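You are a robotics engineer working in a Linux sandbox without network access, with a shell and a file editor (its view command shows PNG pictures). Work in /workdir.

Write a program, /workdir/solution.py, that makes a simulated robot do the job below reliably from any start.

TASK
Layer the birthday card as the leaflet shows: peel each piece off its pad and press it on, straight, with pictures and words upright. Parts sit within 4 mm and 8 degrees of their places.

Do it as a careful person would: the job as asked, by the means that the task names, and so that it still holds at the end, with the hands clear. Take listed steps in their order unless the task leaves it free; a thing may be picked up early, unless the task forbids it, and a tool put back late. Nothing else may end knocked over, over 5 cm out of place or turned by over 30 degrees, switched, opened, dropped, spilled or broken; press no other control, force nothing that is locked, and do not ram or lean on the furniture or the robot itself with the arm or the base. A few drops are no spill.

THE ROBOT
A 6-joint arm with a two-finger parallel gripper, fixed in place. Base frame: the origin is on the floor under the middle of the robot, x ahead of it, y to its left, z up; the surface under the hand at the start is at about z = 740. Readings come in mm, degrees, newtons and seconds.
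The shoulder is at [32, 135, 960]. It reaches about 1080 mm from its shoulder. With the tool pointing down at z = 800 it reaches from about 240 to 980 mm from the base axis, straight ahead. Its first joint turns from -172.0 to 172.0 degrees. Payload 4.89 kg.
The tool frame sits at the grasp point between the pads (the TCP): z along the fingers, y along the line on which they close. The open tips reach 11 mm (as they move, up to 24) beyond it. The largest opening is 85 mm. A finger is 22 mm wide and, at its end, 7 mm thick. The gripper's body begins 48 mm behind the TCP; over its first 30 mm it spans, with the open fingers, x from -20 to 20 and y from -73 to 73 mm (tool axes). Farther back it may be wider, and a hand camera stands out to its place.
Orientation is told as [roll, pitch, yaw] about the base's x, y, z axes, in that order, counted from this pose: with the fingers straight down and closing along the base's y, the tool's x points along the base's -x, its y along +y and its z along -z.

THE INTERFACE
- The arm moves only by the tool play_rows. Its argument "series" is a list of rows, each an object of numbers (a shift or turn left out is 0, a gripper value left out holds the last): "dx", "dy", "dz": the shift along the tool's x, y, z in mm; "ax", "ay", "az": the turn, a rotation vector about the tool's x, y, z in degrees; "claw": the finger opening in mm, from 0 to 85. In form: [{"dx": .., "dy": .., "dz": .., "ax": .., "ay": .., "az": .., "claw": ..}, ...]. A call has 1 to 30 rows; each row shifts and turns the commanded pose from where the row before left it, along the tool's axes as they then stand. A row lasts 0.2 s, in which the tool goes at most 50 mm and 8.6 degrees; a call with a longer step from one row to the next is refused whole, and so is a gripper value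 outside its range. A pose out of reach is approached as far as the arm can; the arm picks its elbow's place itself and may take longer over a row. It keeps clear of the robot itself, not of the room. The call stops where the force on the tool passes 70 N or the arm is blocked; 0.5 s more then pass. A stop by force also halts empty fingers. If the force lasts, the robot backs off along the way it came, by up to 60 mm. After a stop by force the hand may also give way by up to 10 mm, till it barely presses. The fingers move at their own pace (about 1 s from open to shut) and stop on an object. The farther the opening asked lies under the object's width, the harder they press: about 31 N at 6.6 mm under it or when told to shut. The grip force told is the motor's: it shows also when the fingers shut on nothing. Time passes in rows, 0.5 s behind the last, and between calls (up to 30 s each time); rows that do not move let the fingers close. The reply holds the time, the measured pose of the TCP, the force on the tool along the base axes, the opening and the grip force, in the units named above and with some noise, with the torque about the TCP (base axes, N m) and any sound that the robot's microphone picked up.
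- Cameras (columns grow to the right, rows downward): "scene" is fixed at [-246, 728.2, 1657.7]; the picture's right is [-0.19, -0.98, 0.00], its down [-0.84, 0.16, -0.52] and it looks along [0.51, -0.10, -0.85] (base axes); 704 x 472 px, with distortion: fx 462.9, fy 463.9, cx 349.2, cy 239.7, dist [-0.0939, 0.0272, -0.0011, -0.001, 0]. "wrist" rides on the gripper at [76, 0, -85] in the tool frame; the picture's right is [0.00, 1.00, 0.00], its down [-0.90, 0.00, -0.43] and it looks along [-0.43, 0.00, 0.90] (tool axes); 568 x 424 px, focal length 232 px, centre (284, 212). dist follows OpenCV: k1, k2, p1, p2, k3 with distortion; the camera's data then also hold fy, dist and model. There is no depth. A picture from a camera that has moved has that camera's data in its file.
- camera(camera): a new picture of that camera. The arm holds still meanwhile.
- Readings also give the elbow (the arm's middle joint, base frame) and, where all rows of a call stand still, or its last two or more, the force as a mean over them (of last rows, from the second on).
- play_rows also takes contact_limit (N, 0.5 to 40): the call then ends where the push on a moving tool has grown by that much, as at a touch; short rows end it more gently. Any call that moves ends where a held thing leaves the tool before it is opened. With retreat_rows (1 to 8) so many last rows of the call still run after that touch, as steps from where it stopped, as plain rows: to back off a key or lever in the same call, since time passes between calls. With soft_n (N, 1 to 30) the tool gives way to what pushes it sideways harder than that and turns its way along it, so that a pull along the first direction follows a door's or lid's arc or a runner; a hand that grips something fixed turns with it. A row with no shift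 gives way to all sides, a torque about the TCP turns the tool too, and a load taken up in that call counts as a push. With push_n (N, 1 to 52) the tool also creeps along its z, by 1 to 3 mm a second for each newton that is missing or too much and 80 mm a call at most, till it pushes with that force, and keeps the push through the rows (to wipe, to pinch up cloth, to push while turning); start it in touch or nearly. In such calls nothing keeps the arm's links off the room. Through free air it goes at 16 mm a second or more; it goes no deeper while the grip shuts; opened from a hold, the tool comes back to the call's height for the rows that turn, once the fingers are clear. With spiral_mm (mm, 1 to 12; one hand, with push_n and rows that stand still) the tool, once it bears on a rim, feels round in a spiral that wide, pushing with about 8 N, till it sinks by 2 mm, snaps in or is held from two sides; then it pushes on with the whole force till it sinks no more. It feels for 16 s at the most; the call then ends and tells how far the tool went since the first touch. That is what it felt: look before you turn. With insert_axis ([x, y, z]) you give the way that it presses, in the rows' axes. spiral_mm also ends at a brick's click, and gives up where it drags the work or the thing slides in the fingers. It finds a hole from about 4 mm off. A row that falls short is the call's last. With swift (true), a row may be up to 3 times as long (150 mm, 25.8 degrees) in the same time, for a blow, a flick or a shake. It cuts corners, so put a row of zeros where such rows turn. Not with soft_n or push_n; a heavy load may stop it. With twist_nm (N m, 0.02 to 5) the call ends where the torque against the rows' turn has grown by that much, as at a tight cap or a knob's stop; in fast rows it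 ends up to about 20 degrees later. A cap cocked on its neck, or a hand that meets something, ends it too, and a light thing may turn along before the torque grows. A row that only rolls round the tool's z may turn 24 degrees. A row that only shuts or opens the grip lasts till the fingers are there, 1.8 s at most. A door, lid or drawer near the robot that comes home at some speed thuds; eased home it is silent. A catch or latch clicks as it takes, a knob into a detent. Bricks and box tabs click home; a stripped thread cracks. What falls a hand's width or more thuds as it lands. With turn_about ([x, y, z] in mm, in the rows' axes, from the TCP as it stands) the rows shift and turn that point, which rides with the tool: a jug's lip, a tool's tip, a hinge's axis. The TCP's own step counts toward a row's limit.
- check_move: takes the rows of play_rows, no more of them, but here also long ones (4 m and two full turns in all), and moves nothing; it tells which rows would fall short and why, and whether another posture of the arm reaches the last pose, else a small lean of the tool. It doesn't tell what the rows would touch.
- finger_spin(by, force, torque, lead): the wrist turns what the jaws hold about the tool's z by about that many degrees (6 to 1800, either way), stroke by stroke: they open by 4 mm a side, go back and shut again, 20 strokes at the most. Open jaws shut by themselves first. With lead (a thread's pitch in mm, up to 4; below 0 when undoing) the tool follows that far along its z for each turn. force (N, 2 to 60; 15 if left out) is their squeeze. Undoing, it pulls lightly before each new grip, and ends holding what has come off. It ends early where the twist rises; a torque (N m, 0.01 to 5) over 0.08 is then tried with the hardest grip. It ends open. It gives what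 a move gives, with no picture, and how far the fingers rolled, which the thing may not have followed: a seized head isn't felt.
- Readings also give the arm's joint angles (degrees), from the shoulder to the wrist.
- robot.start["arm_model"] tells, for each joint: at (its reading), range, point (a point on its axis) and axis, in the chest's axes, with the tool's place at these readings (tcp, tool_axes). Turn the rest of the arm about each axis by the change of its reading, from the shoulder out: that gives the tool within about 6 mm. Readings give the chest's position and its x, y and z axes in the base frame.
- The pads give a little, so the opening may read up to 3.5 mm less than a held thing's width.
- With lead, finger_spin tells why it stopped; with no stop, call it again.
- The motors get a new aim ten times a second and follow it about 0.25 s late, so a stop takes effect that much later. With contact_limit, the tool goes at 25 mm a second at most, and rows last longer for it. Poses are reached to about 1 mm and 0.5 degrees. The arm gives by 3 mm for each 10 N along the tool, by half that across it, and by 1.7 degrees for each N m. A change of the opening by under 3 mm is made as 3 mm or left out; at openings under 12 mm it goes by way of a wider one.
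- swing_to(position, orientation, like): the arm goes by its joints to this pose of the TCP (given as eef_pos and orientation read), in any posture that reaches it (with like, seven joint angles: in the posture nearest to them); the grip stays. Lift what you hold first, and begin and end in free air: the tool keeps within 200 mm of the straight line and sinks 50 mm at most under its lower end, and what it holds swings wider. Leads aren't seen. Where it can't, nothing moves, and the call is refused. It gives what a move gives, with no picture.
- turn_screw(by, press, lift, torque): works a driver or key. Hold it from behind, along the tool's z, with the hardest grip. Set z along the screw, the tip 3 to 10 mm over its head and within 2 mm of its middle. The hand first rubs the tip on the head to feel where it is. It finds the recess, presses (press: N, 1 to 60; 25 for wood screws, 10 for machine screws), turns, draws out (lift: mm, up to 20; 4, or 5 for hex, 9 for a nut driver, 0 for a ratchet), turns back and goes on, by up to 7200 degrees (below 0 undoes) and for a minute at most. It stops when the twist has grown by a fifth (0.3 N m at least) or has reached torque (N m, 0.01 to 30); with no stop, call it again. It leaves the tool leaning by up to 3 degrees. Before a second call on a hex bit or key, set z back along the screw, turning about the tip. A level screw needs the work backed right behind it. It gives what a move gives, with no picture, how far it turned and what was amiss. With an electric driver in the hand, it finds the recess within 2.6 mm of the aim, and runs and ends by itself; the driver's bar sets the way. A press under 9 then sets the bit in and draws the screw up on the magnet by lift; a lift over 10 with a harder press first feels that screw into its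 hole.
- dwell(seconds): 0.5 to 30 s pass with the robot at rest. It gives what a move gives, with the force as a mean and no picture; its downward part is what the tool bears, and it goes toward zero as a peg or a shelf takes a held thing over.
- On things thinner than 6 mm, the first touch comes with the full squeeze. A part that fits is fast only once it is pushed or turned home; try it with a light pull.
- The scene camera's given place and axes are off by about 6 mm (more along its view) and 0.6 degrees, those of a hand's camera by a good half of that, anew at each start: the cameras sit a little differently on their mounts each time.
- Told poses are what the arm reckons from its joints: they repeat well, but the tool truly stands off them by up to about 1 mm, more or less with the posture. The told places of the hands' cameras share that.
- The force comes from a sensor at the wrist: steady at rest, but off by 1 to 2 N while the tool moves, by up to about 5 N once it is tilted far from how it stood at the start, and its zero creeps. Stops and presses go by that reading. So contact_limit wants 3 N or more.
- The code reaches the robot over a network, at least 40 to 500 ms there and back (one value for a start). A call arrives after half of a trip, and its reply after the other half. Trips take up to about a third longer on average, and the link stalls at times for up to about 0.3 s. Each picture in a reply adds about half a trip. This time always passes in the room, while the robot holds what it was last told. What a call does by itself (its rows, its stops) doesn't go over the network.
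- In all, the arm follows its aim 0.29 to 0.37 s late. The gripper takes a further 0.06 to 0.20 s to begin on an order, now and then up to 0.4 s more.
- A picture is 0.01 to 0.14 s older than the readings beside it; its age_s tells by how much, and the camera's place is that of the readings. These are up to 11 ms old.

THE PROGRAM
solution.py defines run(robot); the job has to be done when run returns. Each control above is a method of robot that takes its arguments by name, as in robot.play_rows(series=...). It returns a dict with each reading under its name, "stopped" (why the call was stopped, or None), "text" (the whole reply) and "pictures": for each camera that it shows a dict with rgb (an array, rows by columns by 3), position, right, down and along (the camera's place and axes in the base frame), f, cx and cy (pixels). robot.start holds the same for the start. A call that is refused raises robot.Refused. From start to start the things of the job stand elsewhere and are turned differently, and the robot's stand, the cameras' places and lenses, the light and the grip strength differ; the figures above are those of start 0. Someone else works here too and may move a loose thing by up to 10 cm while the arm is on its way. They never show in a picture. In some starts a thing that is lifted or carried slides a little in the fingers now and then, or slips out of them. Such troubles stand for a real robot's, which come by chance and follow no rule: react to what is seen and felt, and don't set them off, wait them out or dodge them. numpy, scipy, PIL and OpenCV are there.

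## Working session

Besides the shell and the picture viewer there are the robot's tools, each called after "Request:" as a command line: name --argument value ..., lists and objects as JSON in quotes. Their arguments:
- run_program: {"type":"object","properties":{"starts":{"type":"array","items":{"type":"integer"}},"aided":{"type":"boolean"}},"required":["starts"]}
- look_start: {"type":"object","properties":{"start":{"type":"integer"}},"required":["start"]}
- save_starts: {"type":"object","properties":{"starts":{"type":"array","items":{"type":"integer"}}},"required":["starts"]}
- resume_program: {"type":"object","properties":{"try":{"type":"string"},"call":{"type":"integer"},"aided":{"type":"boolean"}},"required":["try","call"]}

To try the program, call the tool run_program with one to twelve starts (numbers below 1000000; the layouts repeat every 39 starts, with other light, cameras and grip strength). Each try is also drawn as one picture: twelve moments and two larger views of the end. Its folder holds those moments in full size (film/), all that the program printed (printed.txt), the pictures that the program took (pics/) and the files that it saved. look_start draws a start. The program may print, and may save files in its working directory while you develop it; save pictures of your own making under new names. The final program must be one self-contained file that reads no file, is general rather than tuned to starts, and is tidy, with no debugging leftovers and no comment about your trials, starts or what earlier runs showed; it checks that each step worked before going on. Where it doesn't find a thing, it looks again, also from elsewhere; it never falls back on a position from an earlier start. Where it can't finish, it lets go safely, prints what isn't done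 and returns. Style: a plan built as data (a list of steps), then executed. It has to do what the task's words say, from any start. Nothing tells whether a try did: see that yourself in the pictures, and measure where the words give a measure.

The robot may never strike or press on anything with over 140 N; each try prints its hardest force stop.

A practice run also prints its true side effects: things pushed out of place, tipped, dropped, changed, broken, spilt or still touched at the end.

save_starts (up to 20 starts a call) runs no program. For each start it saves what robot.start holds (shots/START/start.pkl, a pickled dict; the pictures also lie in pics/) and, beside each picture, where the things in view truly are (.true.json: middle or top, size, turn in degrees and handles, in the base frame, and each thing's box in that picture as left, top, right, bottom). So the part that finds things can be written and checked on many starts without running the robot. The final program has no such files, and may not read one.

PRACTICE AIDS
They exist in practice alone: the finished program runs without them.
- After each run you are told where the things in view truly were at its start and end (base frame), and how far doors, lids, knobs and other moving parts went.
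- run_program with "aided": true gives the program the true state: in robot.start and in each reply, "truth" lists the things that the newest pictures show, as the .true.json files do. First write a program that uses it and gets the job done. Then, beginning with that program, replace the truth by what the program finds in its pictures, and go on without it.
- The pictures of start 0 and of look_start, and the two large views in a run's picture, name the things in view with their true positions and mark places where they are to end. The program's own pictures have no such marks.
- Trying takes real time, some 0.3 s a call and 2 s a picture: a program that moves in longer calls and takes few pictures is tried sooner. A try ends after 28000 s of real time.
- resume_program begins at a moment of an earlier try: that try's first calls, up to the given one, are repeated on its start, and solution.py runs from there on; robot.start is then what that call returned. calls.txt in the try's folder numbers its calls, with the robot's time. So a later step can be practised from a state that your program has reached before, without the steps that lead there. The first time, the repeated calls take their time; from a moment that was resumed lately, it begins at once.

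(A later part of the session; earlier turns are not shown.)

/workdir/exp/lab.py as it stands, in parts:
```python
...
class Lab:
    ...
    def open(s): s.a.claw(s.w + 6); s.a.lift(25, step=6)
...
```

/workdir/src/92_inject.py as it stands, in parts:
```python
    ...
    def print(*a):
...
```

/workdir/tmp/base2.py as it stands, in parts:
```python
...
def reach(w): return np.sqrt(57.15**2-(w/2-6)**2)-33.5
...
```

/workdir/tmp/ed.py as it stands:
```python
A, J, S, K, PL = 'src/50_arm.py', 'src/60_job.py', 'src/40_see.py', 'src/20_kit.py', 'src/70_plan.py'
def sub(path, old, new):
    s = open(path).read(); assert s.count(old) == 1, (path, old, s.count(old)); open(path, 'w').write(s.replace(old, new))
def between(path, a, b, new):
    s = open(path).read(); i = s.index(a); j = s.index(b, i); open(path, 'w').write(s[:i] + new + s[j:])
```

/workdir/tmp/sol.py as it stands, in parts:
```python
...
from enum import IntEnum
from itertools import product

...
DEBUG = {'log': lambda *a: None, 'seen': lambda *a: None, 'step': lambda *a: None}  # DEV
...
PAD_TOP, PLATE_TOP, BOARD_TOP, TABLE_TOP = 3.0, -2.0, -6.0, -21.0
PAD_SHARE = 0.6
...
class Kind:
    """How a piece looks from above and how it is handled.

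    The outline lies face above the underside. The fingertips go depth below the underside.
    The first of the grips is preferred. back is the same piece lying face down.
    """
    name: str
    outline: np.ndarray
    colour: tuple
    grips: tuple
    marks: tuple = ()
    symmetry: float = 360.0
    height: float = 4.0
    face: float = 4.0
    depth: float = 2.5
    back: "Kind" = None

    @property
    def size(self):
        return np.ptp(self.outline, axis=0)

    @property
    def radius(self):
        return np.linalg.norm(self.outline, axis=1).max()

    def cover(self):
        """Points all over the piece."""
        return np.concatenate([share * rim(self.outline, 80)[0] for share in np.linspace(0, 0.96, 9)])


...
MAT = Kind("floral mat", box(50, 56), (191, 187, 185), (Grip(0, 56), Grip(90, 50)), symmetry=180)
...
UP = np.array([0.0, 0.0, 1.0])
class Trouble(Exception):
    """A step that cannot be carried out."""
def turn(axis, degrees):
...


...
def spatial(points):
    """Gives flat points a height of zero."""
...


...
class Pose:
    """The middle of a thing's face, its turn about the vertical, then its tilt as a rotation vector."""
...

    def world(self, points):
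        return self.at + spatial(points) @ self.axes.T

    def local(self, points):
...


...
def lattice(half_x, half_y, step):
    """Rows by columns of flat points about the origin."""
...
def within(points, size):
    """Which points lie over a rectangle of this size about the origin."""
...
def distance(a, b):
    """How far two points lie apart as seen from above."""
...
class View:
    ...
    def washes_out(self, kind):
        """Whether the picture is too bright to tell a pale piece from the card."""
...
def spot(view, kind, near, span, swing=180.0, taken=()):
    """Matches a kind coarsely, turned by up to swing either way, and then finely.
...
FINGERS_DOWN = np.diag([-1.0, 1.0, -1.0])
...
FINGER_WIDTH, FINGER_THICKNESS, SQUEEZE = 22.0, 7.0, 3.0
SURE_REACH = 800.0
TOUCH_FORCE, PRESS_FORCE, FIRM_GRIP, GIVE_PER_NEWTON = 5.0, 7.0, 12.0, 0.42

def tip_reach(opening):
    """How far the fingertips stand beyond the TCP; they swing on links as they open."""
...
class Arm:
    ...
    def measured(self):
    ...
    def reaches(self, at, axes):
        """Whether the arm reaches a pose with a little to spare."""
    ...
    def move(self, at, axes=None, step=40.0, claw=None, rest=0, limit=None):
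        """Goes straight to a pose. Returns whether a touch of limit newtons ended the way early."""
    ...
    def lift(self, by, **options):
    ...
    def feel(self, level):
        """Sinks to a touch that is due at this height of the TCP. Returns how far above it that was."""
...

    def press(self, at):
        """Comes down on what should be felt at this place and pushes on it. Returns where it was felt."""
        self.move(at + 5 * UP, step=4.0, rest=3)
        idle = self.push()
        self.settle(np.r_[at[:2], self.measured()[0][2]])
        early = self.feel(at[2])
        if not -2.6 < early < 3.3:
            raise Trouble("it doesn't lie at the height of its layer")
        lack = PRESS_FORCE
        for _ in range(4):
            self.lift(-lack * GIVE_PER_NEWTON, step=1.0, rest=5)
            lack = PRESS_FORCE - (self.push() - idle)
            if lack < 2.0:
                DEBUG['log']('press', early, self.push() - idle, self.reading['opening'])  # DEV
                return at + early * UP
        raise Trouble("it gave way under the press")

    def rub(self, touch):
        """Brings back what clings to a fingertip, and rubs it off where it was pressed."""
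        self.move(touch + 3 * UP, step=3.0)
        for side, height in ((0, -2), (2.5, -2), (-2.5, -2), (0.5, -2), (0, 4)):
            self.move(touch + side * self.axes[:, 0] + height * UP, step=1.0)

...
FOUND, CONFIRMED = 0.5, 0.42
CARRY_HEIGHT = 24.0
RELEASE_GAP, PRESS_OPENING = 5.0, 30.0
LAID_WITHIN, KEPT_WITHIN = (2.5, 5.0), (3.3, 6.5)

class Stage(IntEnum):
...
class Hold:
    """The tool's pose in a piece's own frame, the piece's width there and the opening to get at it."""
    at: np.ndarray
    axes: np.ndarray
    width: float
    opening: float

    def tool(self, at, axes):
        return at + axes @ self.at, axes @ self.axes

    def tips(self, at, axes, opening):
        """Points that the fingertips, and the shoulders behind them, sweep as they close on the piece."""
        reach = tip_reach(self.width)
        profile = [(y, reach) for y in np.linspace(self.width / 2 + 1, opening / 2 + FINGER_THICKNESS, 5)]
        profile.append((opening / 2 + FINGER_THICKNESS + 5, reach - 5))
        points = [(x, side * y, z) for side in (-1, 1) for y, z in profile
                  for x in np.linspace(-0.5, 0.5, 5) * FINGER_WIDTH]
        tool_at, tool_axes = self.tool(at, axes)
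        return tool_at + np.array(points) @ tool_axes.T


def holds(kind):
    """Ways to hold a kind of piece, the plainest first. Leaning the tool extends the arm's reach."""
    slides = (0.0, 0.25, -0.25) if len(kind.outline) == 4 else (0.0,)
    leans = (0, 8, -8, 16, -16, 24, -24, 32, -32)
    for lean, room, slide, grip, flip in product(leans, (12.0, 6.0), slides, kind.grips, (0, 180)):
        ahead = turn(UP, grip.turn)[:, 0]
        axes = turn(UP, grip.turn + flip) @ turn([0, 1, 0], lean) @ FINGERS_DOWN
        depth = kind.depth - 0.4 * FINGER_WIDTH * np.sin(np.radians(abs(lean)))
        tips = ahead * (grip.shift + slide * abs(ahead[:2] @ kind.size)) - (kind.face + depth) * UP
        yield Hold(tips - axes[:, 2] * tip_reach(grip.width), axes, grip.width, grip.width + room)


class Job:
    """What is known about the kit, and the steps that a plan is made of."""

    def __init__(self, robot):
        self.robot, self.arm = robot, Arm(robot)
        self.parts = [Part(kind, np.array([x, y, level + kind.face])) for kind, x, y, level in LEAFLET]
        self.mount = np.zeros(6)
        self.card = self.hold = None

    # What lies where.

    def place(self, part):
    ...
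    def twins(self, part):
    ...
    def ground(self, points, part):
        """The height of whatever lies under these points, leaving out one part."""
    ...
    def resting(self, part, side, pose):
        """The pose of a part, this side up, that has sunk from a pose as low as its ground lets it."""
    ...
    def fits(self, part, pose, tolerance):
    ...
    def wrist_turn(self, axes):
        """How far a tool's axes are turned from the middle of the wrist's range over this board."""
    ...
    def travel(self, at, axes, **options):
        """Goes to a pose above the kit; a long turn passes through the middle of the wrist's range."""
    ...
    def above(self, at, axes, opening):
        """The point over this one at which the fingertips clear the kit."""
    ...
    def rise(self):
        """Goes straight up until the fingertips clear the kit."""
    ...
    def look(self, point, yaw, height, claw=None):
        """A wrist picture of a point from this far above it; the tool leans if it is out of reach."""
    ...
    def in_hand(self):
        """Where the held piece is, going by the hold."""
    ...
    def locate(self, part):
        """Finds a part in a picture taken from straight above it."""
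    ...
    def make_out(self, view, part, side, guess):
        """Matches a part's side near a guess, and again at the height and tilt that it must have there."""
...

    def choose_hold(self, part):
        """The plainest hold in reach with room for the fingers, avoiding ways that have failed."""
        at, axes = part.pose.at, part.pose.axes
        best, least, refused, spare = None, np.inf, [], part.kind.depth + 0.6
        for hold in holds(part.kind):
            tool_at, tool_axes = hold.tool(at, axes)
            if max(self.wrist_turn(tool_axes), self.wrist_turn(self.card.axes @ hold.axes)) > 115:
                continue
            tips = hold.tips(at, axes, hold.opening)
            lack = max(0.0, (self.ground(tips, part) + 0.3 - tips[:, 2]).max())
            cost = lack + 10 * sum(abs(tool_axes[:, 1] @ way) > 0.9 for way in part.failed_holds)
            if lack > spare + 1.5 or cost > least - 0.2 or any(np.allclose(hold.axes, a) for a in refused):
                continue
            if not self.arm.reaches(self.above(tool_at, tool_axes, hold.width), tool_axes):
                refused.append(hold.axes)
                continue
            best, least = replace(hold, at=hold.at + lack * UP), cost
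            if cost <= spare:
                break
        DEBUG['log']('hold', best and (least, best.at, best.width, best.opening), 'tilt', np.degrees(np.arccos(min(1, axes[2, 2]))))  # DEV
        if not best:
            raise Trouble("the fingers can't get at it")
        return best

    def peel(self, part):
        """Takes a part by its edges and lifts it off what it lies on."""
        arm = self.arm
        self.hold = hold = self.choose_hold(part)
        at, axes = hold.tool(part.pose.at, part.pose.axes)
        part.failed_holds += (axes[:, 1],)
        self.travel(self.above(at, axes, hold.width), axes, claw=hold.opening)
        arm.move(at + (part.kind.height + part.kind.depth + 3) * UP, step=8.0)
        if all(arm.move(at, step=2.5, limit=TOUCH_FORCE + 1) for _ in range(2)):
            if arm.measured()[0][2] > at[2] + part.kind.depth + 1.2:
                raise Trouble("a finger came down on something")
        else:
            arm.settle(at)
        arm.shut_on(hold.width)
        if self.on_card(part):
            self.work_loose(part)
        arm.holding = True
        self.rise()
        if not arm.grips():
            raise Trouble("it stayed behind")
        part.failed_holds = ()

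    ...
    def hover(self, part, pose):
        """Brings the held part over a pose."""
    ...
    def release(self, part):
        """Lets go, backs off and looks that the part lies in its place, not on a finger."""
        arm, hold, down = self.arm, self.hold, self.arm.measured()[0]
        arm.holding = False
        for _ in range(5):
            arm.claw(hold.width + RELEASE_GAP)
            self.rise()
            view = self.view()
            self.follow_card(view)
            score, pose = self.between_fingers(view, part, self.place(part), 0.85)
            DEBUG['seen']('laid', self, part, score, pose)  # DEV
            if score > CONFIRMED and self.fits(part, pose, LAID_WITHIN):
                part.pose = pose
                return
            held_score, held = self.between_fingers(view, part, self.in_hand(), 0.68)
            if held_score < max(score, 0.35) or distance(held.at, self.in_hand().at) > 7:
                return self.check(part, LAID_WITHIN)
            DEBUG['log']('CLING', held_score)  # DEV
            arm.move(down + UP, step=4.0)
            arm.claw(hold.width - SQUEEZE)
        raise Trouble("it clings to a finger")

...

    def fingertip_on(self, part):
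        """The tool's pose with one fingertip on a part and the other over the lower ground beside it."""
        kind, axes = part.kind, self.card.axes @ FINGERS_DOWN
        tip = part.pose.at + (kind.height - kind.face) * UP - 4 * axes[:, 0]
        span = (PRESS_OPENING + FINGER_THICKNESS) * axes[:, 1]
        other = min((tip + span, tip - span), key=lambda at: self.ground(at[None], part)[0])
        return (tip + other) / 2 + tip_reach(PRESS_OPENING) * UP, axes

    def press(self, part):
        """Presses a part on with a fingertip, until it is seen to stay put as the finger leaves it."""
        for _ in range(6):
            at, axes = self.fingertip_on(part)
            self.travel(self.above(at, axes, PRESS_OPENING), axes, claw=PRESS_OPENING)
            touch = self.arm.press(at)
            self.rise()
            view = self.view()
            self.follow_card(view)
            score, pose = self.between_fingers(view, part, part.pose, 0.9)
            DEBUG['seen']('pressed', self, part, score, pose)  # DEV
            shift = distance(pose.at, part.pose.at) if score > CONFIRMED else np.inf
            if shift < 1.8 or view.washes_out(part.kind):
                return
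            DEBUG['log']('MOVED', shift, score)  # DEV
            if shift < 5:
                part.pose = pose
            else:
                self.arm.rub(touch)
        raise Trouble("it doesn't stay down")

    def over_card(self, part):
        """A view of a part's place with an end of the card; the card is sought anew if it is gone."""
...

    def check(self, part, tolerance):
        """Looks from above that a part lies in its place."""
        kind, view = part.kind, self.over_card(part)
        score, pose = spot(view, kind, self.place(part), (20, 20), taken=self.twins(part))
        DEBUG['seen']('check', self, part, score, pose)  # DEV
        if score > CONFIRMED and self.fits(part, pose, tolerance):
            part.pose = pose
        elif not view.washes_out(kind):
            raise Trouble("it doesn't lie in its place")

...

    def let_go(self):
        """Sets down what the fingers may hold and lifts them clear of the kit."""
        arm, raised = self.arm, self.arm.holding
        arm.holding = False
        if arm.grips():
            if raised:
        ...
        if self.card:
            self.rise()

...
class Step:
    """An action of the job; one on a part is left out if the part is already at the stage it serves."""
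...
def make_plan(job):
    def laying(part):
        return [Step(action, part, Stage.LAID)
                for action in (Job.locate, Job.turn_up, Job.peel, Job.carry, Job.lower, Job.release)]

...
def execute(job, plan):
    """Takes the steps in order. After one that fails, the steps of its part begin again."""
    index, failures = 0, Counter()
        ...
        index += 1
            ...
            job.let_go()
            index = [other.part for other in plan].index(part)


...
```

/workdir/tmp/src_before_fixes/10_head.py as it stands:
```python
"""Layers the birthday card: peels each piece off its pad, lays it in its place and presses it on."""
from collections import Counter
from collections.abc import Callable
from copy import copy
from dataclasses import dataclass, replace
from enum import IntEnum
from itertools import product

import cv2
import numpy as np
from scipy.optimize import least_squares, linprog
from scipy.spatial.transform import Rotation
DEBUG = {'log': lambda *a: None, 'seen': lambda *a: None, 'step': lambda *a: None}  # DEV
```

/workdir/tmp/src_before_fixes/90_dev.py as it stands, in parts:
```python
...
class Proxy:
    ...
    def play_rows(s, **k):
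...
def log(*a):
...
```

Request:
run_program --starts '[13,18,19,22,24,26]' --aided true

```text
start 13: the program ran to its end; ended at 666 s after 452 calls; force stops 0; side effects: none; picture: runs/065_start13/film.png
truly, at the start (base frame, mm): floral mat middle [145.0, 718.0, 766.0], turned -45.0 degrees; dandelion tile middle [216.0, 788.0, 766.0], turned -45.0 degrees; floral mat middle [87.0, 776.0, 766.0], turned -45.0 degrees; dandelion tile middle [158.0, 846.0, 766.0], turned -45.0 degrees; floral mat middle [29.0, 834.0, 766.0], turned -45.0 degrees; dandelion tile middle [100.0, 904.0, 766.0], turned -45.0 degrees; mug topper middle [519.0, 484.0, 766.0], turned -45.0 degrees; purple butterfly topper middle [463.0, 541.0, 766.0], turned -45.0 degrees; yellow butterfly topper middle [576.0, 428.0, 766.0], turned -45.0 degrees; champagne foil strip middle [329.0, 760.0, 766.0], turned -45.0 degrees; sentiment strip middle [435.0, 654.0, 766.0], turned -45.0 degrees; paper rose middle [392.0, 470.0, 769.0], turned -45.0 degrees; paper rose middle [435.0, 428.0, 769.0], turned -45.0 degrees; resin bow middle [491.0, 371.0, 768.0], turned -45.0 degrees
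truly, at the end (base frame, mm): floral mat middle [329.0, 574.0, 763.0], turned -45.0 degrees; dandelion tile middle [328.0, 574.0, 767.0], turned -46.0 degrees; floral mat middle [292.0, 612.0, 763.0], turned -45.0 degrees; dandelion tile middle [289.0, 613.0, 767.0], turned -45.0 degrees; floral mat middle [250.0, 653.0, 763.0], turned -45.0 degrees; dandelion tile middle [249.0, 654.0, 767.0], turned -45.0 degrees; mug topper middle [362.0, 558.0, 767.0], turned -74.0 degrees; purple butterfly topper middle [244.0, 647.0, 771.0], turned -45.0 degrees; yellow butterfly topper middle [576.0, 428.0, 766.0], turned -45.0 degrees; champagne foil strip middle [329.0, 760.0, 766.0], turned -45.0 degrees; sentiment strip middle [435.0, 654.0, 766.0], turned -45.0 degrees; paper rose middle [392.0, 470.0, 769.0], turned -45.0 degrees; paper rose middle [435.0, 428.0, 769.0], turned -45.0 degrees; resin bow middle [491.0, 371.0, 768.0], turned -45.0 degrees; penciled card blank middle [280.0, 604.0, 760.0], turned -45.0 degrees; card making board middle [318.0, 643.0, 752.0], turned -45.0 degrees
peel failed on the floral mat for (56, 12): the fingers didn't close on it
peel failed on the purple butterfly for (-56, 6): the fingers didn't close on it
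peel failed on the mug for (0, 12): the fingers didn't close on it
peel failed on the mug for (0, 12): the fingers didn't close on it
peel failed on the mug for (0, 12): the fingers didn't close on it
peel failed on the mug for (0, 12): the fingers didn't close on it
peel failed on the mug for (0, 12): the fingers can't get at it
peel failed on the mug for (0, 12): the fingers can't get at it
Not done: the mug for (0, 12); the yellow butterfly for (56, 6); the foil strip for (0, -41); the sentiment strip for (0, -41); the bow for (0, 52); the rose for (-73, -41); the rose for (73, -41)
end END worst [91.5 29.0] card tilt 0 [[the floral mat for (0, 12) 3.5 0.00 0 0.00] [the mug for (0, 12) 91.5 29.0 18 -13.0]]

start 18: the program ran to its end; ended at 800 s after 548 calls; force stops 0; side effects: none; picture: runs/065_start18/film.png
truly, at the start (base frame, mm): floral mat middle [110.0, 753.0, 766.0], turned -45.0 degrees; dandelion tile middle [180.0, 824.0, 766.0], turned -45.0 degrees; floral mat middle [52.0, 811.0, 766.0], turned -45.0 degrees; dandelion tile middle [122.0, 882.0, 766.0], turned -45.0 degrees; floral mat middle [-6.0, 869.0, 766.0], turned -45.0 degrees; dandelion tile middle [64.0, 940.0, 766.0], turned -45.0 degrees; mug topper middle [484.0, 520.0, 766.0], turned -45.0 degrees; purple butterfly topper middle [428.0, 576.0, 766.0], turned -45.0 degrees; yellow butterfly topper middle [541.0, 463.0, 766.0], turned -45.0 degrees; champagne foil strip middle [293.0, 795.0, 766.0], turned -45.0 degrees; sentiment strip middle [400.0, 689.0, 766.0], turned -45.0 degrees; paper rose middle [357.0, 506.0, 769.0], turned -45.0 degrees; paper rose middle [400.0, 463.0, 769.0], turned -45.0 degrees; resin bow middle [456.0, 407.0, 768.0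], turned -45.0 degrees; penciled card blank middle [244.0, 640.0, 760.0], turned -45.0 degrees; card making board middle [283.0, 679.0, 752.0], turned -45.0 degrees
truly, at the end (base frame, mm): floral mat middle [289.0, 609.0, 763.0], turned -45.0 degrees; dandelion tile middle [292.0, 610.0, 767.0], turned -45.0 degrees; floral mat middle [252.0, 649.0, 763.0], turned -45.0 degrees; dandelion tile middle [250.0, 650.0, 767.0], turned -44.0 degrees; floral mat middle [213.0, 688.0, 763.0], turned -45.0 degrees; dandelion tile middle [210.0, 688.0, 767.0], turned -43.0 degrees; mug topper middle [253.0, 648.0, 771.0], turned -45.0 degrees; purple butterfly topper middle [209.0, 684.0, 771.0], turned -45.0 degrees; yellow butterfly topper middle [286.0, 605.0, 771.0], turned -45.0 degrees; champagne foil strip middle [253.0, 693.0, 768.0], turned -43.0 degrees; sentiment strip middle [400.0, 689.0, 766.0], turned -45.0 degrees; paper rose middle [357.0, 506.0, 769.0], turned -45.0 degrees; paper rose middle [400.0, 463.0, 769.0], turned -45.0 degrees; resin bow middle [456.0, 407.0, 768.0], turned -45.0 degrees; penciled card blank middle [243.0, 640.0, 760.0], turned -45.0 degrees; card making board middle [283.0, 679.0, 752.0], turned -45.0 degrees
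peel failed on the dandelion tile for (-56, 12): the fingers didn't close on it
peel failed on the dandelion tile for (-56, 12): the fingers didn't close on it
peel failed on the purple butterfly for (-56, 6): the fingers didn't close on it
peel failed on the foil strip for (0, -41): the fingers didn't close on it
peel failed on the foil strip for (0, -41): the fingers didn't close on it
peel failed on the foil strip for (0, -41): the fingers didn't close on it
peel failed on the foil strip for (0, -41): the fingers didn't close on it
peel failed on the foil strip for (0, -41): the fingers didn't close on it
peel failed on the foil strip for (0, -41): the fingers didn't close on it
Not done: the purple butterfly for (-56, 6); the mug for (0, 12); the yellow butterfly for (56, 6); the foil strip for (0, -41); the sentiment strip for (0, -41); the bow for (0, 52); the rose for (-73, -41); the rose for (73, -41)
end END worst [90.8 2.0] card tilt 0 [[the foil strip for (0, -41) 90.8 2.0 21 0.00]]

start 19: the program ran to its end; ended at 440 s after 292 calls; force stops 0; side effects: none; picture: runs/065_start19/film.png
truly, at the start (base frame, mm): floral mat middle [110.0, 753.0, 766.0], turned -45.0 degrees; dandelion tile middle [180.0, 824.0, 766.0], turned -45.0 degrees; floral mat middle [52.0, 811.0, 766.0], turned -45.0 degrees; dandelion tile middle [122.0, 882.0, 766.0], turned -45.0 degrees; floral mat middle [-6.0, 869.0, 766.0], turned -45.0 degrees; dandelion tile middle [64.0, 940.0, 766.0], turned -45.0 degrees; mug topper middle [484.0, 520.0, 766.0], turned -45.0 degrees; purple butterfly topper middle [428.0, 576.0, 766.0], turned -45.0 degrees; yellow butterfly topper middle [541.0, 463.0, 766.0], turned -45.0 degrees; champagne foil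 strip middle [293.0, 795.0, 766.0], turned -45.0 degrees; sentiment strip middle [400.0, 689.0, 766.0], turned -45.0 degrees; paper rose middle [357.0, 506.0, 769.0], turned -45.0 degrees; paper rose middle [400.0, 463.0, 769.0], turned -45.0 degrees; resin bow middle [456.0, 407.0, 768.0], turned -45.0 degrees
truly, at the end (base frame, mm): floral mat middle [292.0, 609.0, 763.0], turned -44.0 degrees; dandelion tile middle [295.0, 611.0, 767.0], turned -45.0 degrees; floral mat middle [252.0, 650.0, 763.0], turned -44.0 degrees; dandelion tile middle [254.0, 648.0, 771.0], turned -45.0 degrees; floral mat middle [240.0, 638.0, 767.0], turned -44.0 degrees; mug topper middle [484.0, 520.0, 766.0], turned -45.0 degrees; purple butterfly topper middle [428.0, 576.0, 766.0], turned -45.0 degrees; yellow butterfly topper middle [541.0, 463.0, 766.0], turned -45.0 degrees; champagne foil strip middle [293.0, 796.0, 766.0], turned -45.0 degrees; sentiment strip middle [400.0, 689.0, 766.0], turned -45.0 degrees; paper rose middle [357.0, 506.0, 769.0], turned -45.0 degrees; paper rose middle [400.0, 463.0, 769.0], turned -45.0 degrees; resin bow middle [456.0, 407.0, 768.0], turned -45.0 degrees; penciled card blank middle [245.0, 640.0, 760.0], turned -45.0 degrees; card making board middle [283.0, 679.0, 752.0], turned -45.0 degrees; birthday card leaflet middle [472.0, 898.0, 873.0], turned -44.0 degrees
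release failed on the dandelion tile for (0, 12): it doesn't lie in its place
press failed on the dandelion tile for (0, 12): it doesn't lie at the height of its layer
press failed on the dandelion tile for (0, 12): it doesn't lie at the height of its layer
press failed on the dandelion tile for (0, 12): it doesn't lie at the height of its layer
press failed on the dandelion tile for (0, 12): it doesn't lie at the height of its layer
press failed on the dandelion tile for (0, 12): it doesn't lie at the height of its layer
Not done: the dandelion tile for (0, 12); the dandelion tile for (-56, 12); the purple butterfly for (-56, 6); the mug for (0, 12); the yellow butterfly for (56, 6); the foil strip for (0, -41); the sentiment strip for (0, -41); the bow for (0, 52); the rose for (-73, -41); the rose for (73, -41)
end END worst [53.9 1.0] card tilt 0 [[the floral mat for (-56, 12) 53.9 1.0 0 0.00] [the dandelion tile for (0, 12) 0.71 0.00 0 4.0]]

start 22: the program ran to its end; ended at 658 s after 448 calls; force stops 0; side effects: none; picture: runs/065_start22/film.png
truly, at the start (base frame, mm): floral mat middle [110.0, 753.0, 766.0], turned -45.0 degrees; dandelion tile middle [180.0, 824.0, 766.0], turned -45.0 degrees; floral mat middle [52.0, 811.0, 766.0], turned -45.0 degrees; dandelion tile middle [122.0, 882.0, 766.0], turned -45.0 degrees; floral mat middle [-6.0, 869.0, 766.0], turned -45.0 degrees; dandelion tile middle [64.0, 940.0, 766.0], turned -45.0 degrees; mug topper middle [484.0, 520.0, 766.0], turned -45.0 degrees; purple butterfly topper middle [428.0, 576.0, 766.0], turned -45.0 degrees; yellow butterfly topper middle [541.0, 463.0, 766.0], turned -45.0 degrees; champagne foil strip middle [293.0, 795.0, 766.0], turned -45.0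 degrees; sentiment strip middle [400.0, 689.0, 766.0], turned -45.0 degrees; paper rose middle [357.0, 506.0, 769.0], turned -45.0 degrees; paper rose middle [400.0, 463.0, 769.0], turned -45.0 degrees; resin bow middle [456.0, 407.0, 768.0], turned -45.0 degrees; penciled card blank middle [244.0, 640.0, 760.0], turned -45.0 degrees; card making board middle [283.0, 679.0, 752.0], turned -45.0 degrees
truly, at the end (base frame, mm): floral mat middle [292.0, 609.0, 763.0], turned -41.0 degrees; dandelion tile middle [293.0, 609.0, 767.0], turned -45.0 degrees; floral mat middle [253.0, 649.0, 763.0], turned -45.0 degrees; dandelion tile middle [253.0, 648.0, 767.0], turned -45.0 degrees; floral mat middle [215.0, 687.0, 763.0], turned -45.0 degrees; dandelion tile middle [213.0, 688.0, 767.0], turned -45.0 degrees; mug topper middle [253.0, 649.0, 771.0], turned -46.0 degrees; purple butterfly topper middle [209.0, 684.0, 771.0], turned -44.0 degrees; yellow butterfly topper middle [289.0, 605.0, 771.0], turned -45.0 degrees; champagne foil strip middle [255.0, 706.0, 763.0], turned -45.0 degrees; sentiment strip middle [400.0, 689.0, 766.0], turned -45.0 degrees; paper rose middle [357.0, 506.0, 769.0], turned -45.0 degrees; paper rose middle [400.0, 463.0, 769.0], turned -45.0 degrees; resin bow middle [456.0, 407.0, 768.0], turned -45.0 degrees; penciled card blank middle [244.0, 640.0, 760.0], turned -45.0 degrees; card making board middle [283.0, 679.0, 752.0], turned -45.0 degrees
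carry_0 SLID -0.00 -3.8
peel failed on the floral mat for (-56, 12): the fingers didn't close on it
peel failed on the foil strip for (0, -41): the fingers can't get at it
peel failed on the foil strip for (0, -41): the fingers can't get at it
peel failed on the foil strip for (0, -41): the fingers can't get at it
peel failed on the foil strip for (0, -41): the fingers can't get at it
peel failed on the foil strip for (0, -41): the fingers can't get at it
peel failed on the foil strip for (0, -41): the fingers can't get at it
Not done: the purple butterfly for (-56, 6); the mug for (0, 12); the foil strip for (0, -41); the sentiment strip for (0, -41); the bow for (0, 52); the rose for (-73, -41); the rose for (73, -41)
end END worst [103.1 4.0] card tilt 0 [[the foil strip for (0, -41) 103.1 0.00 0 0.00]]

start 24: the program ran to its end; ended at 854 s after 471 calls; force stops 0; side effects: none; picture: runs/065_start24/film.png
truly, at the start (base frame, mm): floral mat middle [110.0, 753.0, 766.0], turned -45.0 degrees; dandelion tile middle [180.0, 824.0, 766.0], turned -45.0 degrees; floral mat middle [52.0, 811.0, 766.0], turned -45.0 degrees; dandelion tile middle [122.0, 882.0, 766.0], turned -45.0 degrees; floral mat middle [-6.0, 869.0, 766.0], turned -45.0 degrees; dandelion tile middle [64.0, 940.0, 766.0], turned -45.0 degrees; mug topper middle [484.0, 520.0, 766.0], turned -45.0 degrees; purple butterfly topper middle [428.0, 576.0, 766.0], turned -45.0 degrees; yellow butterfly topper middle [541.0, 463.0, 766.0], turned -45.0 degrees; champagne foil strip middle [293.0, 795.0, 766.0], turned -45.0 degrees; sentiment strip middle [400.0, 689.0, 766.0], turned -45.0 degrees; paper rose middle [357.0, 506.0, 769.0], turned -45.0 degrees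; paper rose middle [400.0, 463.0, 769.0], turned -45.0 degrees; resin bow middle [456.0, 407.0, 768.0], turned -45.0 degrees; penciled card blank middle [244.0, 640.0, 760.0], turned -45.0 degrees; card making board middle [283.0, 679.0, 752.0], turned -45.0 degrees
truly, at the end (base frame, mm): floral mat middle [293.0, 609.0, 763.0], turned -45.0 degrees; dandelion tile middle [295.0, 607.0, 767.0], turned -46.0 degrees; floral mat middle [253.0, 648.0, 763.0], turned -45.0 degrees; dandelion tile middle [253.0, 648.0, 767.0], turned -45.0 degrees; floral mat middle [215.0, 688.0, 763.0], turned -45.0 degrees; dandelion tile middle [214.0, 688.0, 767.0], turned -46.0 degrees; mug topper middle [470.0, 546.0, 762.0], turned -51.0 degrees; purple butterfly topper middle [209.0, 685.0, 771.0], turned -45.0 degrees; yellow butterfly topper middle [541.0, 463.0, 766.0], turned -45.0 degrees; champagne foil strip middle [294.0, 796.0, 766.0], turned -45.0 degrees; sentiment strip middle [400.0, 689.0, 766.0], turned -45.0 degrees; paper rose middle [357.0, 506.0, 769.0], turned -45.0 degrees; paper rose middle [400.0, 463.0, 769.0], turned -45.0 degrees; resin bow middle [456.0, 407.0, 768.0], turned -45.0 degrees; penciled card blank middle [245.0, 640.0, 760.0], turned -45.0 degrees; card making board middle [283.0, 679.0, 752.0], turned -45.0 degrees
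peel failed on the dandelion tile for (-56, 12): the fingers didn't close on it
peel failed on the purple butterfly for (-56, 6): the fingers didn't close on it
peel failed on the purple butterfly for (-56, 6): the fingers didn't close on it
peel failed on the purple butterfly for (-56, 6): the fingers didn't close on it
peel failed on the purple butterfly for (-56, 6): the fingers didn't close on it
peel failed on the mug for (0, 12): the fingers didn't close on it
peel failed on the mug for (0, 12): the fingers didn't close on it
peel failed on the mug for (0, 12): the fingers didn't close on it
peel failed on the mug for (0, 12): the fingers didn't close on it
peel failed on the mug for (0, 12): the fingers didn't close on it
peel failed on the mug for (0, 12): the fingers didn't close on it
Not done: the mug for (0, 12); the yellow butterfly for (56, 6); the foil strip for (0, -41); the sentiment strip for (0, -41); the bow for (0, 52); the rose for (-73, -41); the rose for (73, -41)
end END worst [239.5 6.0] card tilt 0 [[the mug for (0, 12) 239.5 6.0 15 -15.0]]

start 26: the program ran to its end; ended at 458 s after 333 calls; force stops 0; side effects: none; picture: runs/065_start26/film.png
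truly, at the start (base frame, mm): floral mat middle [216.0, 788.0, 766.0], turned -45.0 degrees; dandelion tile middle [286.0, 859.0, 766.0], turned -45.0 degrees; floral mat middle [158.0, 846.0, 766.0], turned -45.0 degrees; dandelion tile middle [228.0, 917.0, 766.0], turned -45.0 degrees; floral mat middle [100.0, 904.0, 766.0], turned -45.0 degrees; dandelion tile middle [170.0, 975.0, 766.0], turned -45.0 degrees; mug topper middle [590.0, 555.0, 766.0], turned -45.0 degrees; purple butterfly topper middle [534.0, 612.0, 766.0], turned -45.0 degrees; yellow butterfly topper middle [647.0, 499.0, 766.0], turned -45.0 degrees; champagne foil strip middle [400.0, 831.0, 766.0], turned -45.0 degrees; sentiment strip middle [506.0, 725.0, 766.0], turned -45.0 degrees; paper rose middle [463.0, 541.0, 769.0], turned -45.0 degrees; paper rose middle [506.0, 499.0, 769.0], turned -45.0 degrees; resin bow middle [562.0, 442.0, 768.0], turned -45.0 degrees
truly, at the end (base frame, mm): floral mat middle [399.0, 644.0, 763.0], turned -45.0 degrees; dandelion tile middle [397.0, 646.0, 771.0], turned -45.0 degrees; floral mat middle [383.0, 636.0, 767.0], turned -43.0 degrees; dandelion tile middle [228.0, 917.0, 766.0], turned -45.0 degrees; floral mat middle [318.0, 724.0, 763.0], turned -45.0 degrees; dandelion tile middle [170.0, 975.0, 766.0], turned -45.0 degrees; mug topper middle [590.0, 555.0, 766.0], turned -45.0 degrees; purple butterfly topper middle [534.0, 612.0, 766.0], turned -45.0 degrees; yellow butterfly topper middle [647.0, 499.0, 766.0], turned -45.0 degrees; champagne foil strip middle [399.0, 831.0, 766.0], turned -45.0 degrees; sentiment strip middle [506.0, 725.0, 766.0], turned -45.0 degrees; paper rose middle [463.0, 541.0, 769.0], turned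 -45.0 degrees; paper rose middle [506.0, 498.0, 769.0], turned -45.0 degrees; resin bow middle [562.0, 442.0, 768.0], turned -45.0 degrees; penciled card blank middle [350.0, 676.0, 760.0], turned -45.0 degrees; card making board middle [389.0, 714.0, 752.0], turned -45.0 degrees
peel failed on the floral mat for (-56, 12): the fingers didn't close on it
peel failed on the floral mat for (-56, 12): the fingers didn't close on it
peel failed on the floral mat for (-56, 12): the fingers didn't close on it
peel failed on the floral mat for (-56, 12): the fingers didn't close on it
carry_2 SLID -4.0 -0.00
press failed on the dandelion tile for (56, 12): it doesn't lie at the height of its layer
press failed on the dandelion tile for (56, 12): it doesn't lie at the height of its layer
press failed on the dandelion tile for (56, 12): it doesn't lie at the height of its layer
press failed on the dandelion tile for (56, 12): it doesn't lie at the height of its layer
press failed on the dandelion tile for (56, 12): it doesn't lie at the height of its layer
press failed on the dandelion tile for (56, 12): it doesn't lie at the height of its layer
Not done: the dandelion tile for (56, 12); the dandelion tile for (0, 12); the dandelion tile for (-56, 12); the purple butterfly for (-56, 6); the mug for (0, 12); the yellow butterfly for (56, 6); the foil strip for (0, -41); the sentiment strip for (0, -41); the bow for (0, 52); the rose for (-73, -41); the rose for (73, -41)
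end END worst [54.3 2.0] card tilt 0 [[the floral mat for (0, 12) 54.3 2.0 0 4.0] [the dandelion tile for (56, 12) 1.6 0.00 0 4.0]]
```

```bash
cd /workdir; cat > tmp/hard.py <<'EOF'
import sys,glob,re
for d in sorted(glob.glob(f'runs/{sys.argv[1]}_*')):
    blocks=open(d+'/log.txt').read().split('\ndrop ')[1:]
    for b in blocks:
        L=b.split('\n'); 
        if sum(l.startswith('fail') for l in L)<2: continue
        print(d[-7:],'drop',L[0]); n=0; loc=hold=grip=''
        for l in L:
            if l.startswith('locate'): loc=l.split()[3]+' '+l.split('vs truth')[-1]
            if l.startswith('hold'): hold=l[4:]; grip=''
            if l.startswith('stop') and 'force' in l: grip+='stop '
            if l.startswith('grip'): grip+=l
            if l.startswith('fail') and 'slipped' not in l:
                n+=1
                if n<=int(sys.argv[2]): print('    ',loc,'|',hold,'|',grip,'|',l[5:25])
EOF
python3 tmp/hard.py 065 2
```

```text
start13 drop 0 [[-125.7 -8.6 -1.3] 0.00 6]
     0.89  [0.21 0.14 1.8] 0.00 tilt 6 |  [2.8 [2.7 0.00 16.6] 56 68.0] tilt 6.2 | grip 50.4 0.00 | the fingers didn't c
start13 drop 4 [[-200.4 68.9 1.7] 1.9 16]
start13 drop 6 [[27.0 44.6 6.7] 3.0 22]
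     0.61  [0.95 0.22 2.0] -1.5 tilt 22 |  [2.1 [6.4 0.00 20.3] 26 38.0] tilt 21.2 | grip 19.6 0.00 | the fingers didn't c
start13 drop 7 [[82.2 34.7 7.7] -0.01 25]
     0.53  [1.1 1.3 1.5] -0.98 tilt 25 |  [4.2 [-0.00 -3.1 18.7] 39 51.0] tilt 23.8 | grip 32.8 2.0 | the fingers didn't c
     0.53  [1.6 2.2 1.5] 0.30 tilt 23 |  [4.9 [0.00 6.1 19.9] 39 51.0] tilt 21.4 | grip 32.8 0.10 | the fingers didn't c
start18 drop 3 [[-64.6 52.2 2.8] -2.0 10]
start18 drop 4 [[-178.2 63.8 1.8] -0.29 17]
start18 drop 5 [[-255.4 63.3 1.8] -0.26 16]
     0.75  [-0.01 -1.5 2.4] 0.33 tilt 16 |  [2.9 [0.00 12.0 18.0] 42 54.0] tilt 16.5 | grip 36.3 0.40 | the fingers didn't c
     0.73  [-0.25 -1.1 1.9] -0.37 tilt 16 |  [3.0 [0.00 12.0 18.1] 42 54.0] tilt 15.0 | grip 36.3 0.30 | the fingers didn't c
start18 drop 6 [[157.2 78.2 -0.16] -3.4 22]
     0.66  [-1.7 1.3 3.2] 3.2 tilt 22 |  [2.6 [0.00 6.2 19.9] 32 38.0] tilt 22.0 | grip 26.4 0.00 | the fingers didn't c
start18 drop 9 [[-28.9 39.9 7.8] 1.6 34]
     0.61  [-8.5 2.6 4.4] -4.2 tilt 34 |  [0.00 [29.0 0.00 16.7] 26 38.0] tilt 22.3 | grip 20.1 0.00 | the fingers didn't c
     0.74  [-5.7 0.98 1.9] -0.91 tilt 28 |  [10.0 [32.2 0.00 17.7] 26 38.0] tilt 21.5 | grip 20.1 0.10 | the fingers didn't c
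start19 drop 3 [[-88.8 58.9 2.6] -1.9 8]
start19 drop 4 [[-52.2 27.7 5.6] -1.0 0]
     0.86  [-1.6 -0.05 2.4] 0.50 tilt 0 |  [2.8 [0.00 0.00 17.0] 48 60.0] tilt 0.00 | grip 48.0 17.5stop stop  | it doesn't lie in it
     0.75  [0.36 -0.45 -1.6] 0.05 tilt 0 |  [2.8 [0.00 0.00 17.0] 48 60.0] tilt 0.00 | grip 48.0 17.5stop stop stop stop  | it doesn't lie at th
start22 drop 2 [[-220.4 -4.2 -0.16] -0.93 11]
     0.78  [-0.39 2.6 2.7] -0.63 tilt 11 |  [3.1 [-2.7 0.00 16.8] 56 68.0] tilt 11.4 | grip 50.4 1.0 | the fingers didn't c
start22 drop 9 [[-39.2 53.4 0.84] 0.13 0]
     0.85  [-0.05 1.5 3.2] 0.28 tilt 0 |  None tilt 0.00 |  | the fingers can't ge
     0.86  [-0.04 1.5 3.2] 0.28 tilt 0 |  None tilt 0.00 |  | the fingers can't ge
start24 drop 1 [[-154.7 -5.1 1.7] -1.9 16]
start24 drop 5 [[-1.3 11.6 4.7] 0.12 0]
     0.84  [0.48 0.57 2.7] 0.28 tilt 7 |  [2.5 [0.00 15.0 18.6] 42 54.0] tilt 8.9 | grip 36.4 0.70 | the fingers didn't c
start24 drop 6 [[31.7 38.2 7.7] 3.0 33]
     0.52  [1.2 0.41 2.6] 0.03 tilt 33 |  [2.7 [9.4 0.00 21.0] 26 38.0] tilt 31.0 | grip 20.0 0.10 | the fingers didn't c
     0.59  [1.5 0.76 2.8] 0.10 tilt 29 |  [10.9 [9.4 0.00 19.2] 26 38.0] tilt 25.9 | grip 19.6 5.5 | the fingers didn't c
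start24 drop 7 [[234.4 78.7 1.7] 6.1 19]
     0.70  [1.2 -0.36 2.8] 2.8 tilt 19 |  [5.1 [3.1 0.00 19.6] 39 45.0] tilt 21.0 | grip 32.8 0.00 | the fingers didn't c
     0.72  [1.9 -0.37 2.9] 2.8 tilt 19 |  [3.6 [3.1 0.00 18.1] 39 51.0] tilt 18.6 | grip 33.6 0.00 | the fingers didn't c
start26 drop 2 [[-313.1 -12.6 2.3] 0.04 15]
     0.80  [-0.61 -3.1 2.3] 0.00 tilt 15 |  [2.9 [-12.5 0.00 15.6] 56 62.0] tilt 15.1 | grip 50.4 0.10 | the fingers didn't c
     0.84  [-0.23 0.31 2.4] -1.5 tilt 14 |  [2.4 [-12.5 0.00 15.2] 56 68.0] tilt 13.0 | grip 50.4 0.00 | the fingers didn't c
start26 drop 3 [[4.7 29.0 5.3] -1.8 0]
     0.87  [0.49 -1.2 2.7] 0.10 tilt 0 |  [2.8 [0.00 0.00 17.0] 48 60.0] tilt 0.00 | grip 48.0 17.6stop stop stop stop  | it doesn't lie at th
     0.79  [0.55 -0.08 -1.3] -0.13 tilt 0 |  [2.8 [0.00 0.00 17.0] 48 60.0] tilt 0.00 | grip 48.0 17.6stop stop stop stop stop stop  | it doesn't lie at th
```

```bash
cd /workdir && grep -c "def draw_clear" src/60_job.py; cp -r src tmp/src_065; python3 - <<'EOF'
import sys; sys.path.insert(0,'tmp')
from ed import *
sub('src/10_head.py', "from itertools", "from functools import cached_property\nfrom itertools")
sub('src/30_geom.py', "    @property\n    def axes", "    @cached_property\n    def axes")
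sub('src/30_geom.py', "    def world(self", "    @property\n    def slope(self):\n        return np.linalg.norm(self.tilt)\n\n    def world(self")
sub(J, '''    """The tool's pose in a piece's own frame, the piece's width there and the opening to get at it."""
''', '''    """The tool's pose in a piece's own frame, the piece's width there and the opening to get at it.

    spare is how much higher the fingertips could be and still grip.
    """
''')
sub(J, "    opening: float\n", "    opening: float\n    spare: float\n")
between(J, "def holds(kind)", "\n\nclass Job", '''def holds(kind, leans):
    """Ways to hold a kind of piece, the plainest first. Leaning the tool extends the arm's reach."""
    slides = (0, 0.15, -0.15, 0.3, -0.3, 0.42, -0.42, 0.52, -0.52) if len(kind.outline) == 4 else (0,)
    spare = kind.depth + (kind.height - 3) / 3
    for lean, slide, room, grip, flip in product(leans, slides, (12.0, 6.0), kind.grips, (0, 180)):
        ahead = turn(UP, grip.turn)[:, 0]
        axes = turn(UP, grip.turn + flip) @ turn([0, 1, 0], lean) @ FINGERS_DOWN
        slant = FINGER_WIDTH * np.sin(np.radians(abs(lean)))
        tips = ahead * (grip.shift + slide * abs(ahead[:2] @ kind.size))
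        tips = tips - (kind.face + kind.depth - 0.4 * slant) * UP
        yield Hold(tips - axes[:, 2] * tip_reach(grip.width), axes, grip.width, grip.width + room,
                   spare - 0.15 * slant)
''')
sub(J, "CARRY_HEIGHT = 24.0\n", "CARRY_HEIGHT = 24.0\nLEANS = (0, 8, -8, 16, -16, 24, -24, 32, -32)\n")
between(J, "    def choose_hold", "    def peel", '''    def grasps(self, part, pose, leans=(0,)):
        """The holds on a part at this pose, each raised until the fingers clear the ground."""
        failed = part.failed_holds if pose is part.pose else ()
        for hold in holds(part.kind, leans):
            axes = pose.axes @ hold.axes
            if max(self.wrist_turn(axes), self.wrist_turn(self.card.axes @ hold.axes)) < 115:
                tips = hold.tips(pose.at, pose.axes, hold.opening)
                lack = max(0.0, (self.ground(tips, part) - tips[:, 2]).max())
                doubt = min(1.3, pose.slope / 8) + 2 * sum(abs(axes[:, 1] @ way) > 0.9 for way in failed)
                yield replace(hold, at=hold.at + lack * UP, spare=hold.spare - lack - doubt)

    def choose_hold(self, part):
        """The plainest hold in reach that is deep enough, else the deepest."""
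        pose, refused = part.pose, []
        enough = min(1.0, 0.2 + pose.slope / 8)
        for hold in sorted(self.grasps(part, pose, LEANS), key=lambda hold: -min(hold.spare, enough)):
            at, axes = hold.tool(pose.at, pose.axes)
            if hold.spare < -1.5 - 2 * len(part.failed_holds):
                break
            if not any(np.allclose(axes, other) for other in refused):
                if self.arm.reaches(self.above(at, axes, hold.width), axes):
                    DEBUG['log']('hold', (hold.spare, hold.at, hold.width, hold.opening), 'tilt', pose.slope)  # DEV
                    return hold
                refused.append(axes)
        raise Trouble("the fingers can't get at it")

    def handy(self, part, pose):
        return any(hold.spare >= 0 for hold in self.grasps(part, pose))

    def way_out(self, part):
        """The poses along the shortest straight slide after which a part is easy to grip, or None."""
        paths, cover = [], spatial(part.kind.cover()) - part.kind.face * UP
        for angle in (0, 90, 180, 270, 45, 135, 225, 315):
            step, path, easy = 4 * turn(UP, self.card.yaw + angle)[:, 0], [part.pose], 0
            while easy < 2 and len(path) < min(map(len, paths), default=18):
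                ahead = path[-1].world(cover) + step
                if (self.ground(ahead, part) - ahead[:, 2]).max() > 0.5:
                    break
                path.append(self.resting(part, part.kind, Pose(path[-1].at + step, part.pose.yaw)))
                easy = easy + 1 if path[-1].slope < 12 and self.handy(part, path[-1]) else 0
            if easy == 2:
                paths.append(path)
        return min(paths, key=len, default=None)

    def draw_clear(self, part):
        """Slides a part that lies awkwardly to open ground, under a fingertip."""
        for _ in range(3):
            path = not part.front.back and not self.handy(part, part.pose) and self.way_out(part)
            if not path:
                return
            at, axes = self.fingertip_on(part, path)
            self.travel(self.above(at, axes, PRESS_OPENING), axes, claw=PRESS_OPENING)
            self.arm.move(at + 10 * UP, step=4.0)
            self.arm.feel(at[2])
            self.arm.drag((path[-1].at - path[0].at) * [1, 1, 0])
            DEBUG['log']('drag', self.card.local(path[0].at), path[0].slope, self.card.local(path[-1].at), self.card.local(self.arm.at), np.array(self.arm.reading['contact_force']) @ self.card.axes)  # DEV
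            part.pose, part.failed_holds = path[-1], ()
            self.rise()
            self.locate(part)
            DEBUG['log']('dragged', self.card.local(part.pose.at))  # DEV

    def unstick(self, part):
        """Lifts a part off one that it lies flat on, and strips that off at a pad's edge if it came along."""
        points = part.pose.world(part.kind.cover()) - part.kind.face * UP
        other = min((other for other in self.parts if other.stage > Stage.LOOSE
                     and np.abs(points[:, 2] - other.pose.at[2]).max() < 1.5
                     and within(other.pose.local(points), other.kind.size).any()),
                    key=lambda other: distance(other.pose.at, part.pose.at), default=None)
        edge = self.parts[0].pad
        if not (other and edge and part.pad):
            return
        offset = part.pose.local(other.pose.at)[:2]
        beside = np.array([0, -(PAD_SHARE * MAT.size[1] + other.kind.size[1]) / 2])
        self.peel(part)
        self.hover(part, Pose(edge.world(beside - offset - [0, 12]), edge.yaw))
        held = self.in_hand()
        lowest = min(held.at[2] - part.kind.face, self.hold.tips(held.at, held.axes, 0)[:, 2].min())
        self.arm.lift(self.card.at[2] + PAD_TOP + 0.7 - lowest, step=4.0, rest=1)
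        stopped = self.arm.move(self.arm.at + 28 * edge.axes[:, 1], step=2.0, limit=STRIP_FORCE)
        DEBUG['log']('strip', stopped, np.array(self.arm.reading['contact_force']) @ self.card.axes)  # DEV
        self.rise()
        self.hover(part, part.pad)
        self.let_go()
        guess = self.resting(other, other.kind, Pose(edge.world(beside - [0, 2]), edge.yaw))
        score, pose = self.make_out(self.look(guess.at, edge.yaw, 170, 70), other, other.kind, guess)
        DEBUG['seen']('stripped', self, other, score, pose)  # DEV
        if score > FOUND and distance(pose.at, guess.at) < 25:
            other.pose, other.stage = pose, Stage.LOOSE
        elif not self.in_place(other, KEPT_WITHIN):
            other.stage = Stage.LOOSE
        if other.stage == Stage.LOOSE:
            raise Trouble(f"it pulled off {other}")
        self.locate(part)

''')
between(J, "    def fingertip_on", "    def press", '''    def fingertip_on(self, part, path):
        """The tool's pose with one fingertip on a part, and room for the other all along a path."""
        tops = np.array([pose.at for pose in path]) + (part.kind.height - part.kind.face) * UP

        def crowding(choice):
            axes, span = choice
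            points = (tops[:, None] + span + spatial(lattice(12, 8, 4)).reshape(-1, 3) @ axes.T)
            return max(-3.0, (self.ground(points, part) - points[..., 2]).max())

        turns = [turn(UP, self.card.yaw + yaw) @ FINGERS_DOWN for yaw in (0, 90)]
        axes, span = min(((axes, side * (PRESS_OPENING + FINGER_THICKNESS) * axes[:, 1])
                          for axes in turns for side in (1, -1)), key=crowding)
        return tops[0] + span / 2 + tip_reach(PRESS_OPENING) * UP, axes

''')
sub(J, """            at, axes = self.fingertip_on(part)
""", """            at, axes = self.fingertip_on(part, [part.pose])
            at = at - PRESS_OFFSET * axes[:, 0]
""")
sub(J, "RELEASE_GAP, PRESS_OPENING = 5.0, 30.0", "RELEASE_GAP, PRESS_OPENING, PRESS_OFFSET = 5.0, 30.0, 4.0")
between(J, "    def check(self", "    def let_go", '''    def in_place(self, part, tolerance):
        """Looks from above whether a part lies in its place."""
        kind, view = part.kind, self.over_card(part)
        score, pose = spot(view, kind, self.place(part), (20, 20), taken=self.twins(part))
        DEBUG['seen']('check', self, part, score, pose)  # DEV
        if score > CONFIRMED and self.fits(part, pose, tolerance):
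            part.pose = pose
            return True
        return view.washes_out(kind)

    def confirm(self, part):
        """Marks a part as done if it still lies in its place after the press."""
        if not self.in_place(part, KEPT_WITHIN):
            raise Trouble("it doesn't lie in its place")
        part.stage = Stage.DONE

''')
sub(J, """                return self.check(part, LAID_WITHIN)
""", """                if self.in_place(part, LAID_WITHIN):
                    return
                raise Trouble("it doesn't lie in its place")
""")
sub(A, "TOUCH_FORCE, PRESS_FORCE, FIRM_GRIP, GIVE_PER_NEWTON = 5.0, 7.0, 12.0, 0.42", "TOUCH_FORCE, PRESS_FORCE, FIRM_GRIP, STRIP_FORCE = 5.0, 7.0, 12.0, 30.0\nGIVE_PER_NEWTON = 0.42")
sub(A, "    def rub(self", '''    def drag(self, shift):
        """Moves sideways with a light push on what the fingertip touches."""
        rows = self.rows(self.at + shift, self.axes, max(1.2, np.linalg.norm(shift) / 25), 8.0)
        self.reading = self.robot.play_rows(series=[{"dz": 0.0}] * 3 + rows, push_n=TOUCH_FORCE)
        self.at, self.axes = self.measured()

    def rub(self''')
sub(PL, """        return [Step(action, part, Stage.LAID)
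                for action in (Job.locate, Job.turn_up, Job.peel, Job.carry, Job.lower, Job.release)]""", """        actions = (Job.locate, Job.draw_clear, Job.turn_up, Job.unstick,
                   Job.peel, Job.carry, Job.lower, Job.release)
        return [Step(action, part, Stage.LAID) for action in actions]""")
sub(PL, "After one that fails, the steps of its part begin again.", "After one that fails, goes back to the first part that is loose.")
sub(PL, "            index = [other.part for other in plan].index(part)\n", """            loose = part and next(other for other in job.parts if other.stage == Stage.LOOSE)
            index = [other.part for other in plan].index(loose)
""")
EOF
src/make.sh dev
cat > tmp/t_way.py <<'EOF'
import sys,time; sys.path.insert(0,'tmp')
from sol import *
class R: start=dict(eef_pos=[500,200,1000],orientation=[0,0,0])
SRC=[(-175,-15),(-257,-15),(-339,-15),(-175,85),(-257,85),(-339,85),(175,85),(255,85),(335,85),(-75,145),(75,145),(315,-15),(175,-15),(235,-15)]
j=Job(R()); j.card=Pose(np.array([0,0,761.]))
for i,p in enumerate(j.parts): p.pose=p.pad=Pose(j.card.world([*SRC[i],3+p.kind.face]))
for i,p in enumerate(j.parts):
    out='';t=time.time();L=distance(SRC[i],p.place)
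    for f in np.arange(0,1,6/L):
        p.pose=j.resting(p,p.kind,Pose(j.card.world(np.add(SRC[i],f*(p.place[:2]-SRC[i])))))
        if j.handy(p,p.pose): out+='.' if p.pose.slope<3 else ','
        else:
            w=None if p.front.back else j.way_out(p); b=max(h.spare for h in j.grasps(p,p.pose,LEANS))
            out+=('d' if len(w)<9 else 'D') if w else ('o' if b>=0 else '?' if b>-1.5 else 'X')
    print(i,out,round(time.time()-t)); p.pose=j.place(p); p.stage=Stage.DONE
EOF
python3 tmp/t_way.py
```

```text
0
0 ...,,,,,,,d,,.......................... 1
1 ...,,,,.,,,,.....,,,,,,,d,,................. 1
2 ...,,,,.,,,,.....,,,,,,,,.....,,,,,,,,d,,....... 1
3 ...,,,..,d,.,d,,,,dd,,,,,................ 3
4 ...,,,...,d,,,,,,,,,..,dddd,,,,.............. 5
5 ...,,,...,d,,,,,,,,,...,,...........,ddddd,d,.... 7
6 ..,dd....dd..,,d.ddddddddd............... 3
7 ...,,d...dddd,,,......,dddddddd.............. 3
8 ..,dd.....dddd,d....................ddddD.dD,.... 3
9 ..dd...dddd,,,...dddD.......Dddddd 12
10 ..d....dddd.,.....ddd,......XdDD.. 6
11 ..,,,,...,,o,...................,,,,,,,,oooooooXXo?... 1
12 .,,......,,.,...,???o,o,,,,............,,. 0
13 .,,.....oo,o,......o,.,oo... 0
```

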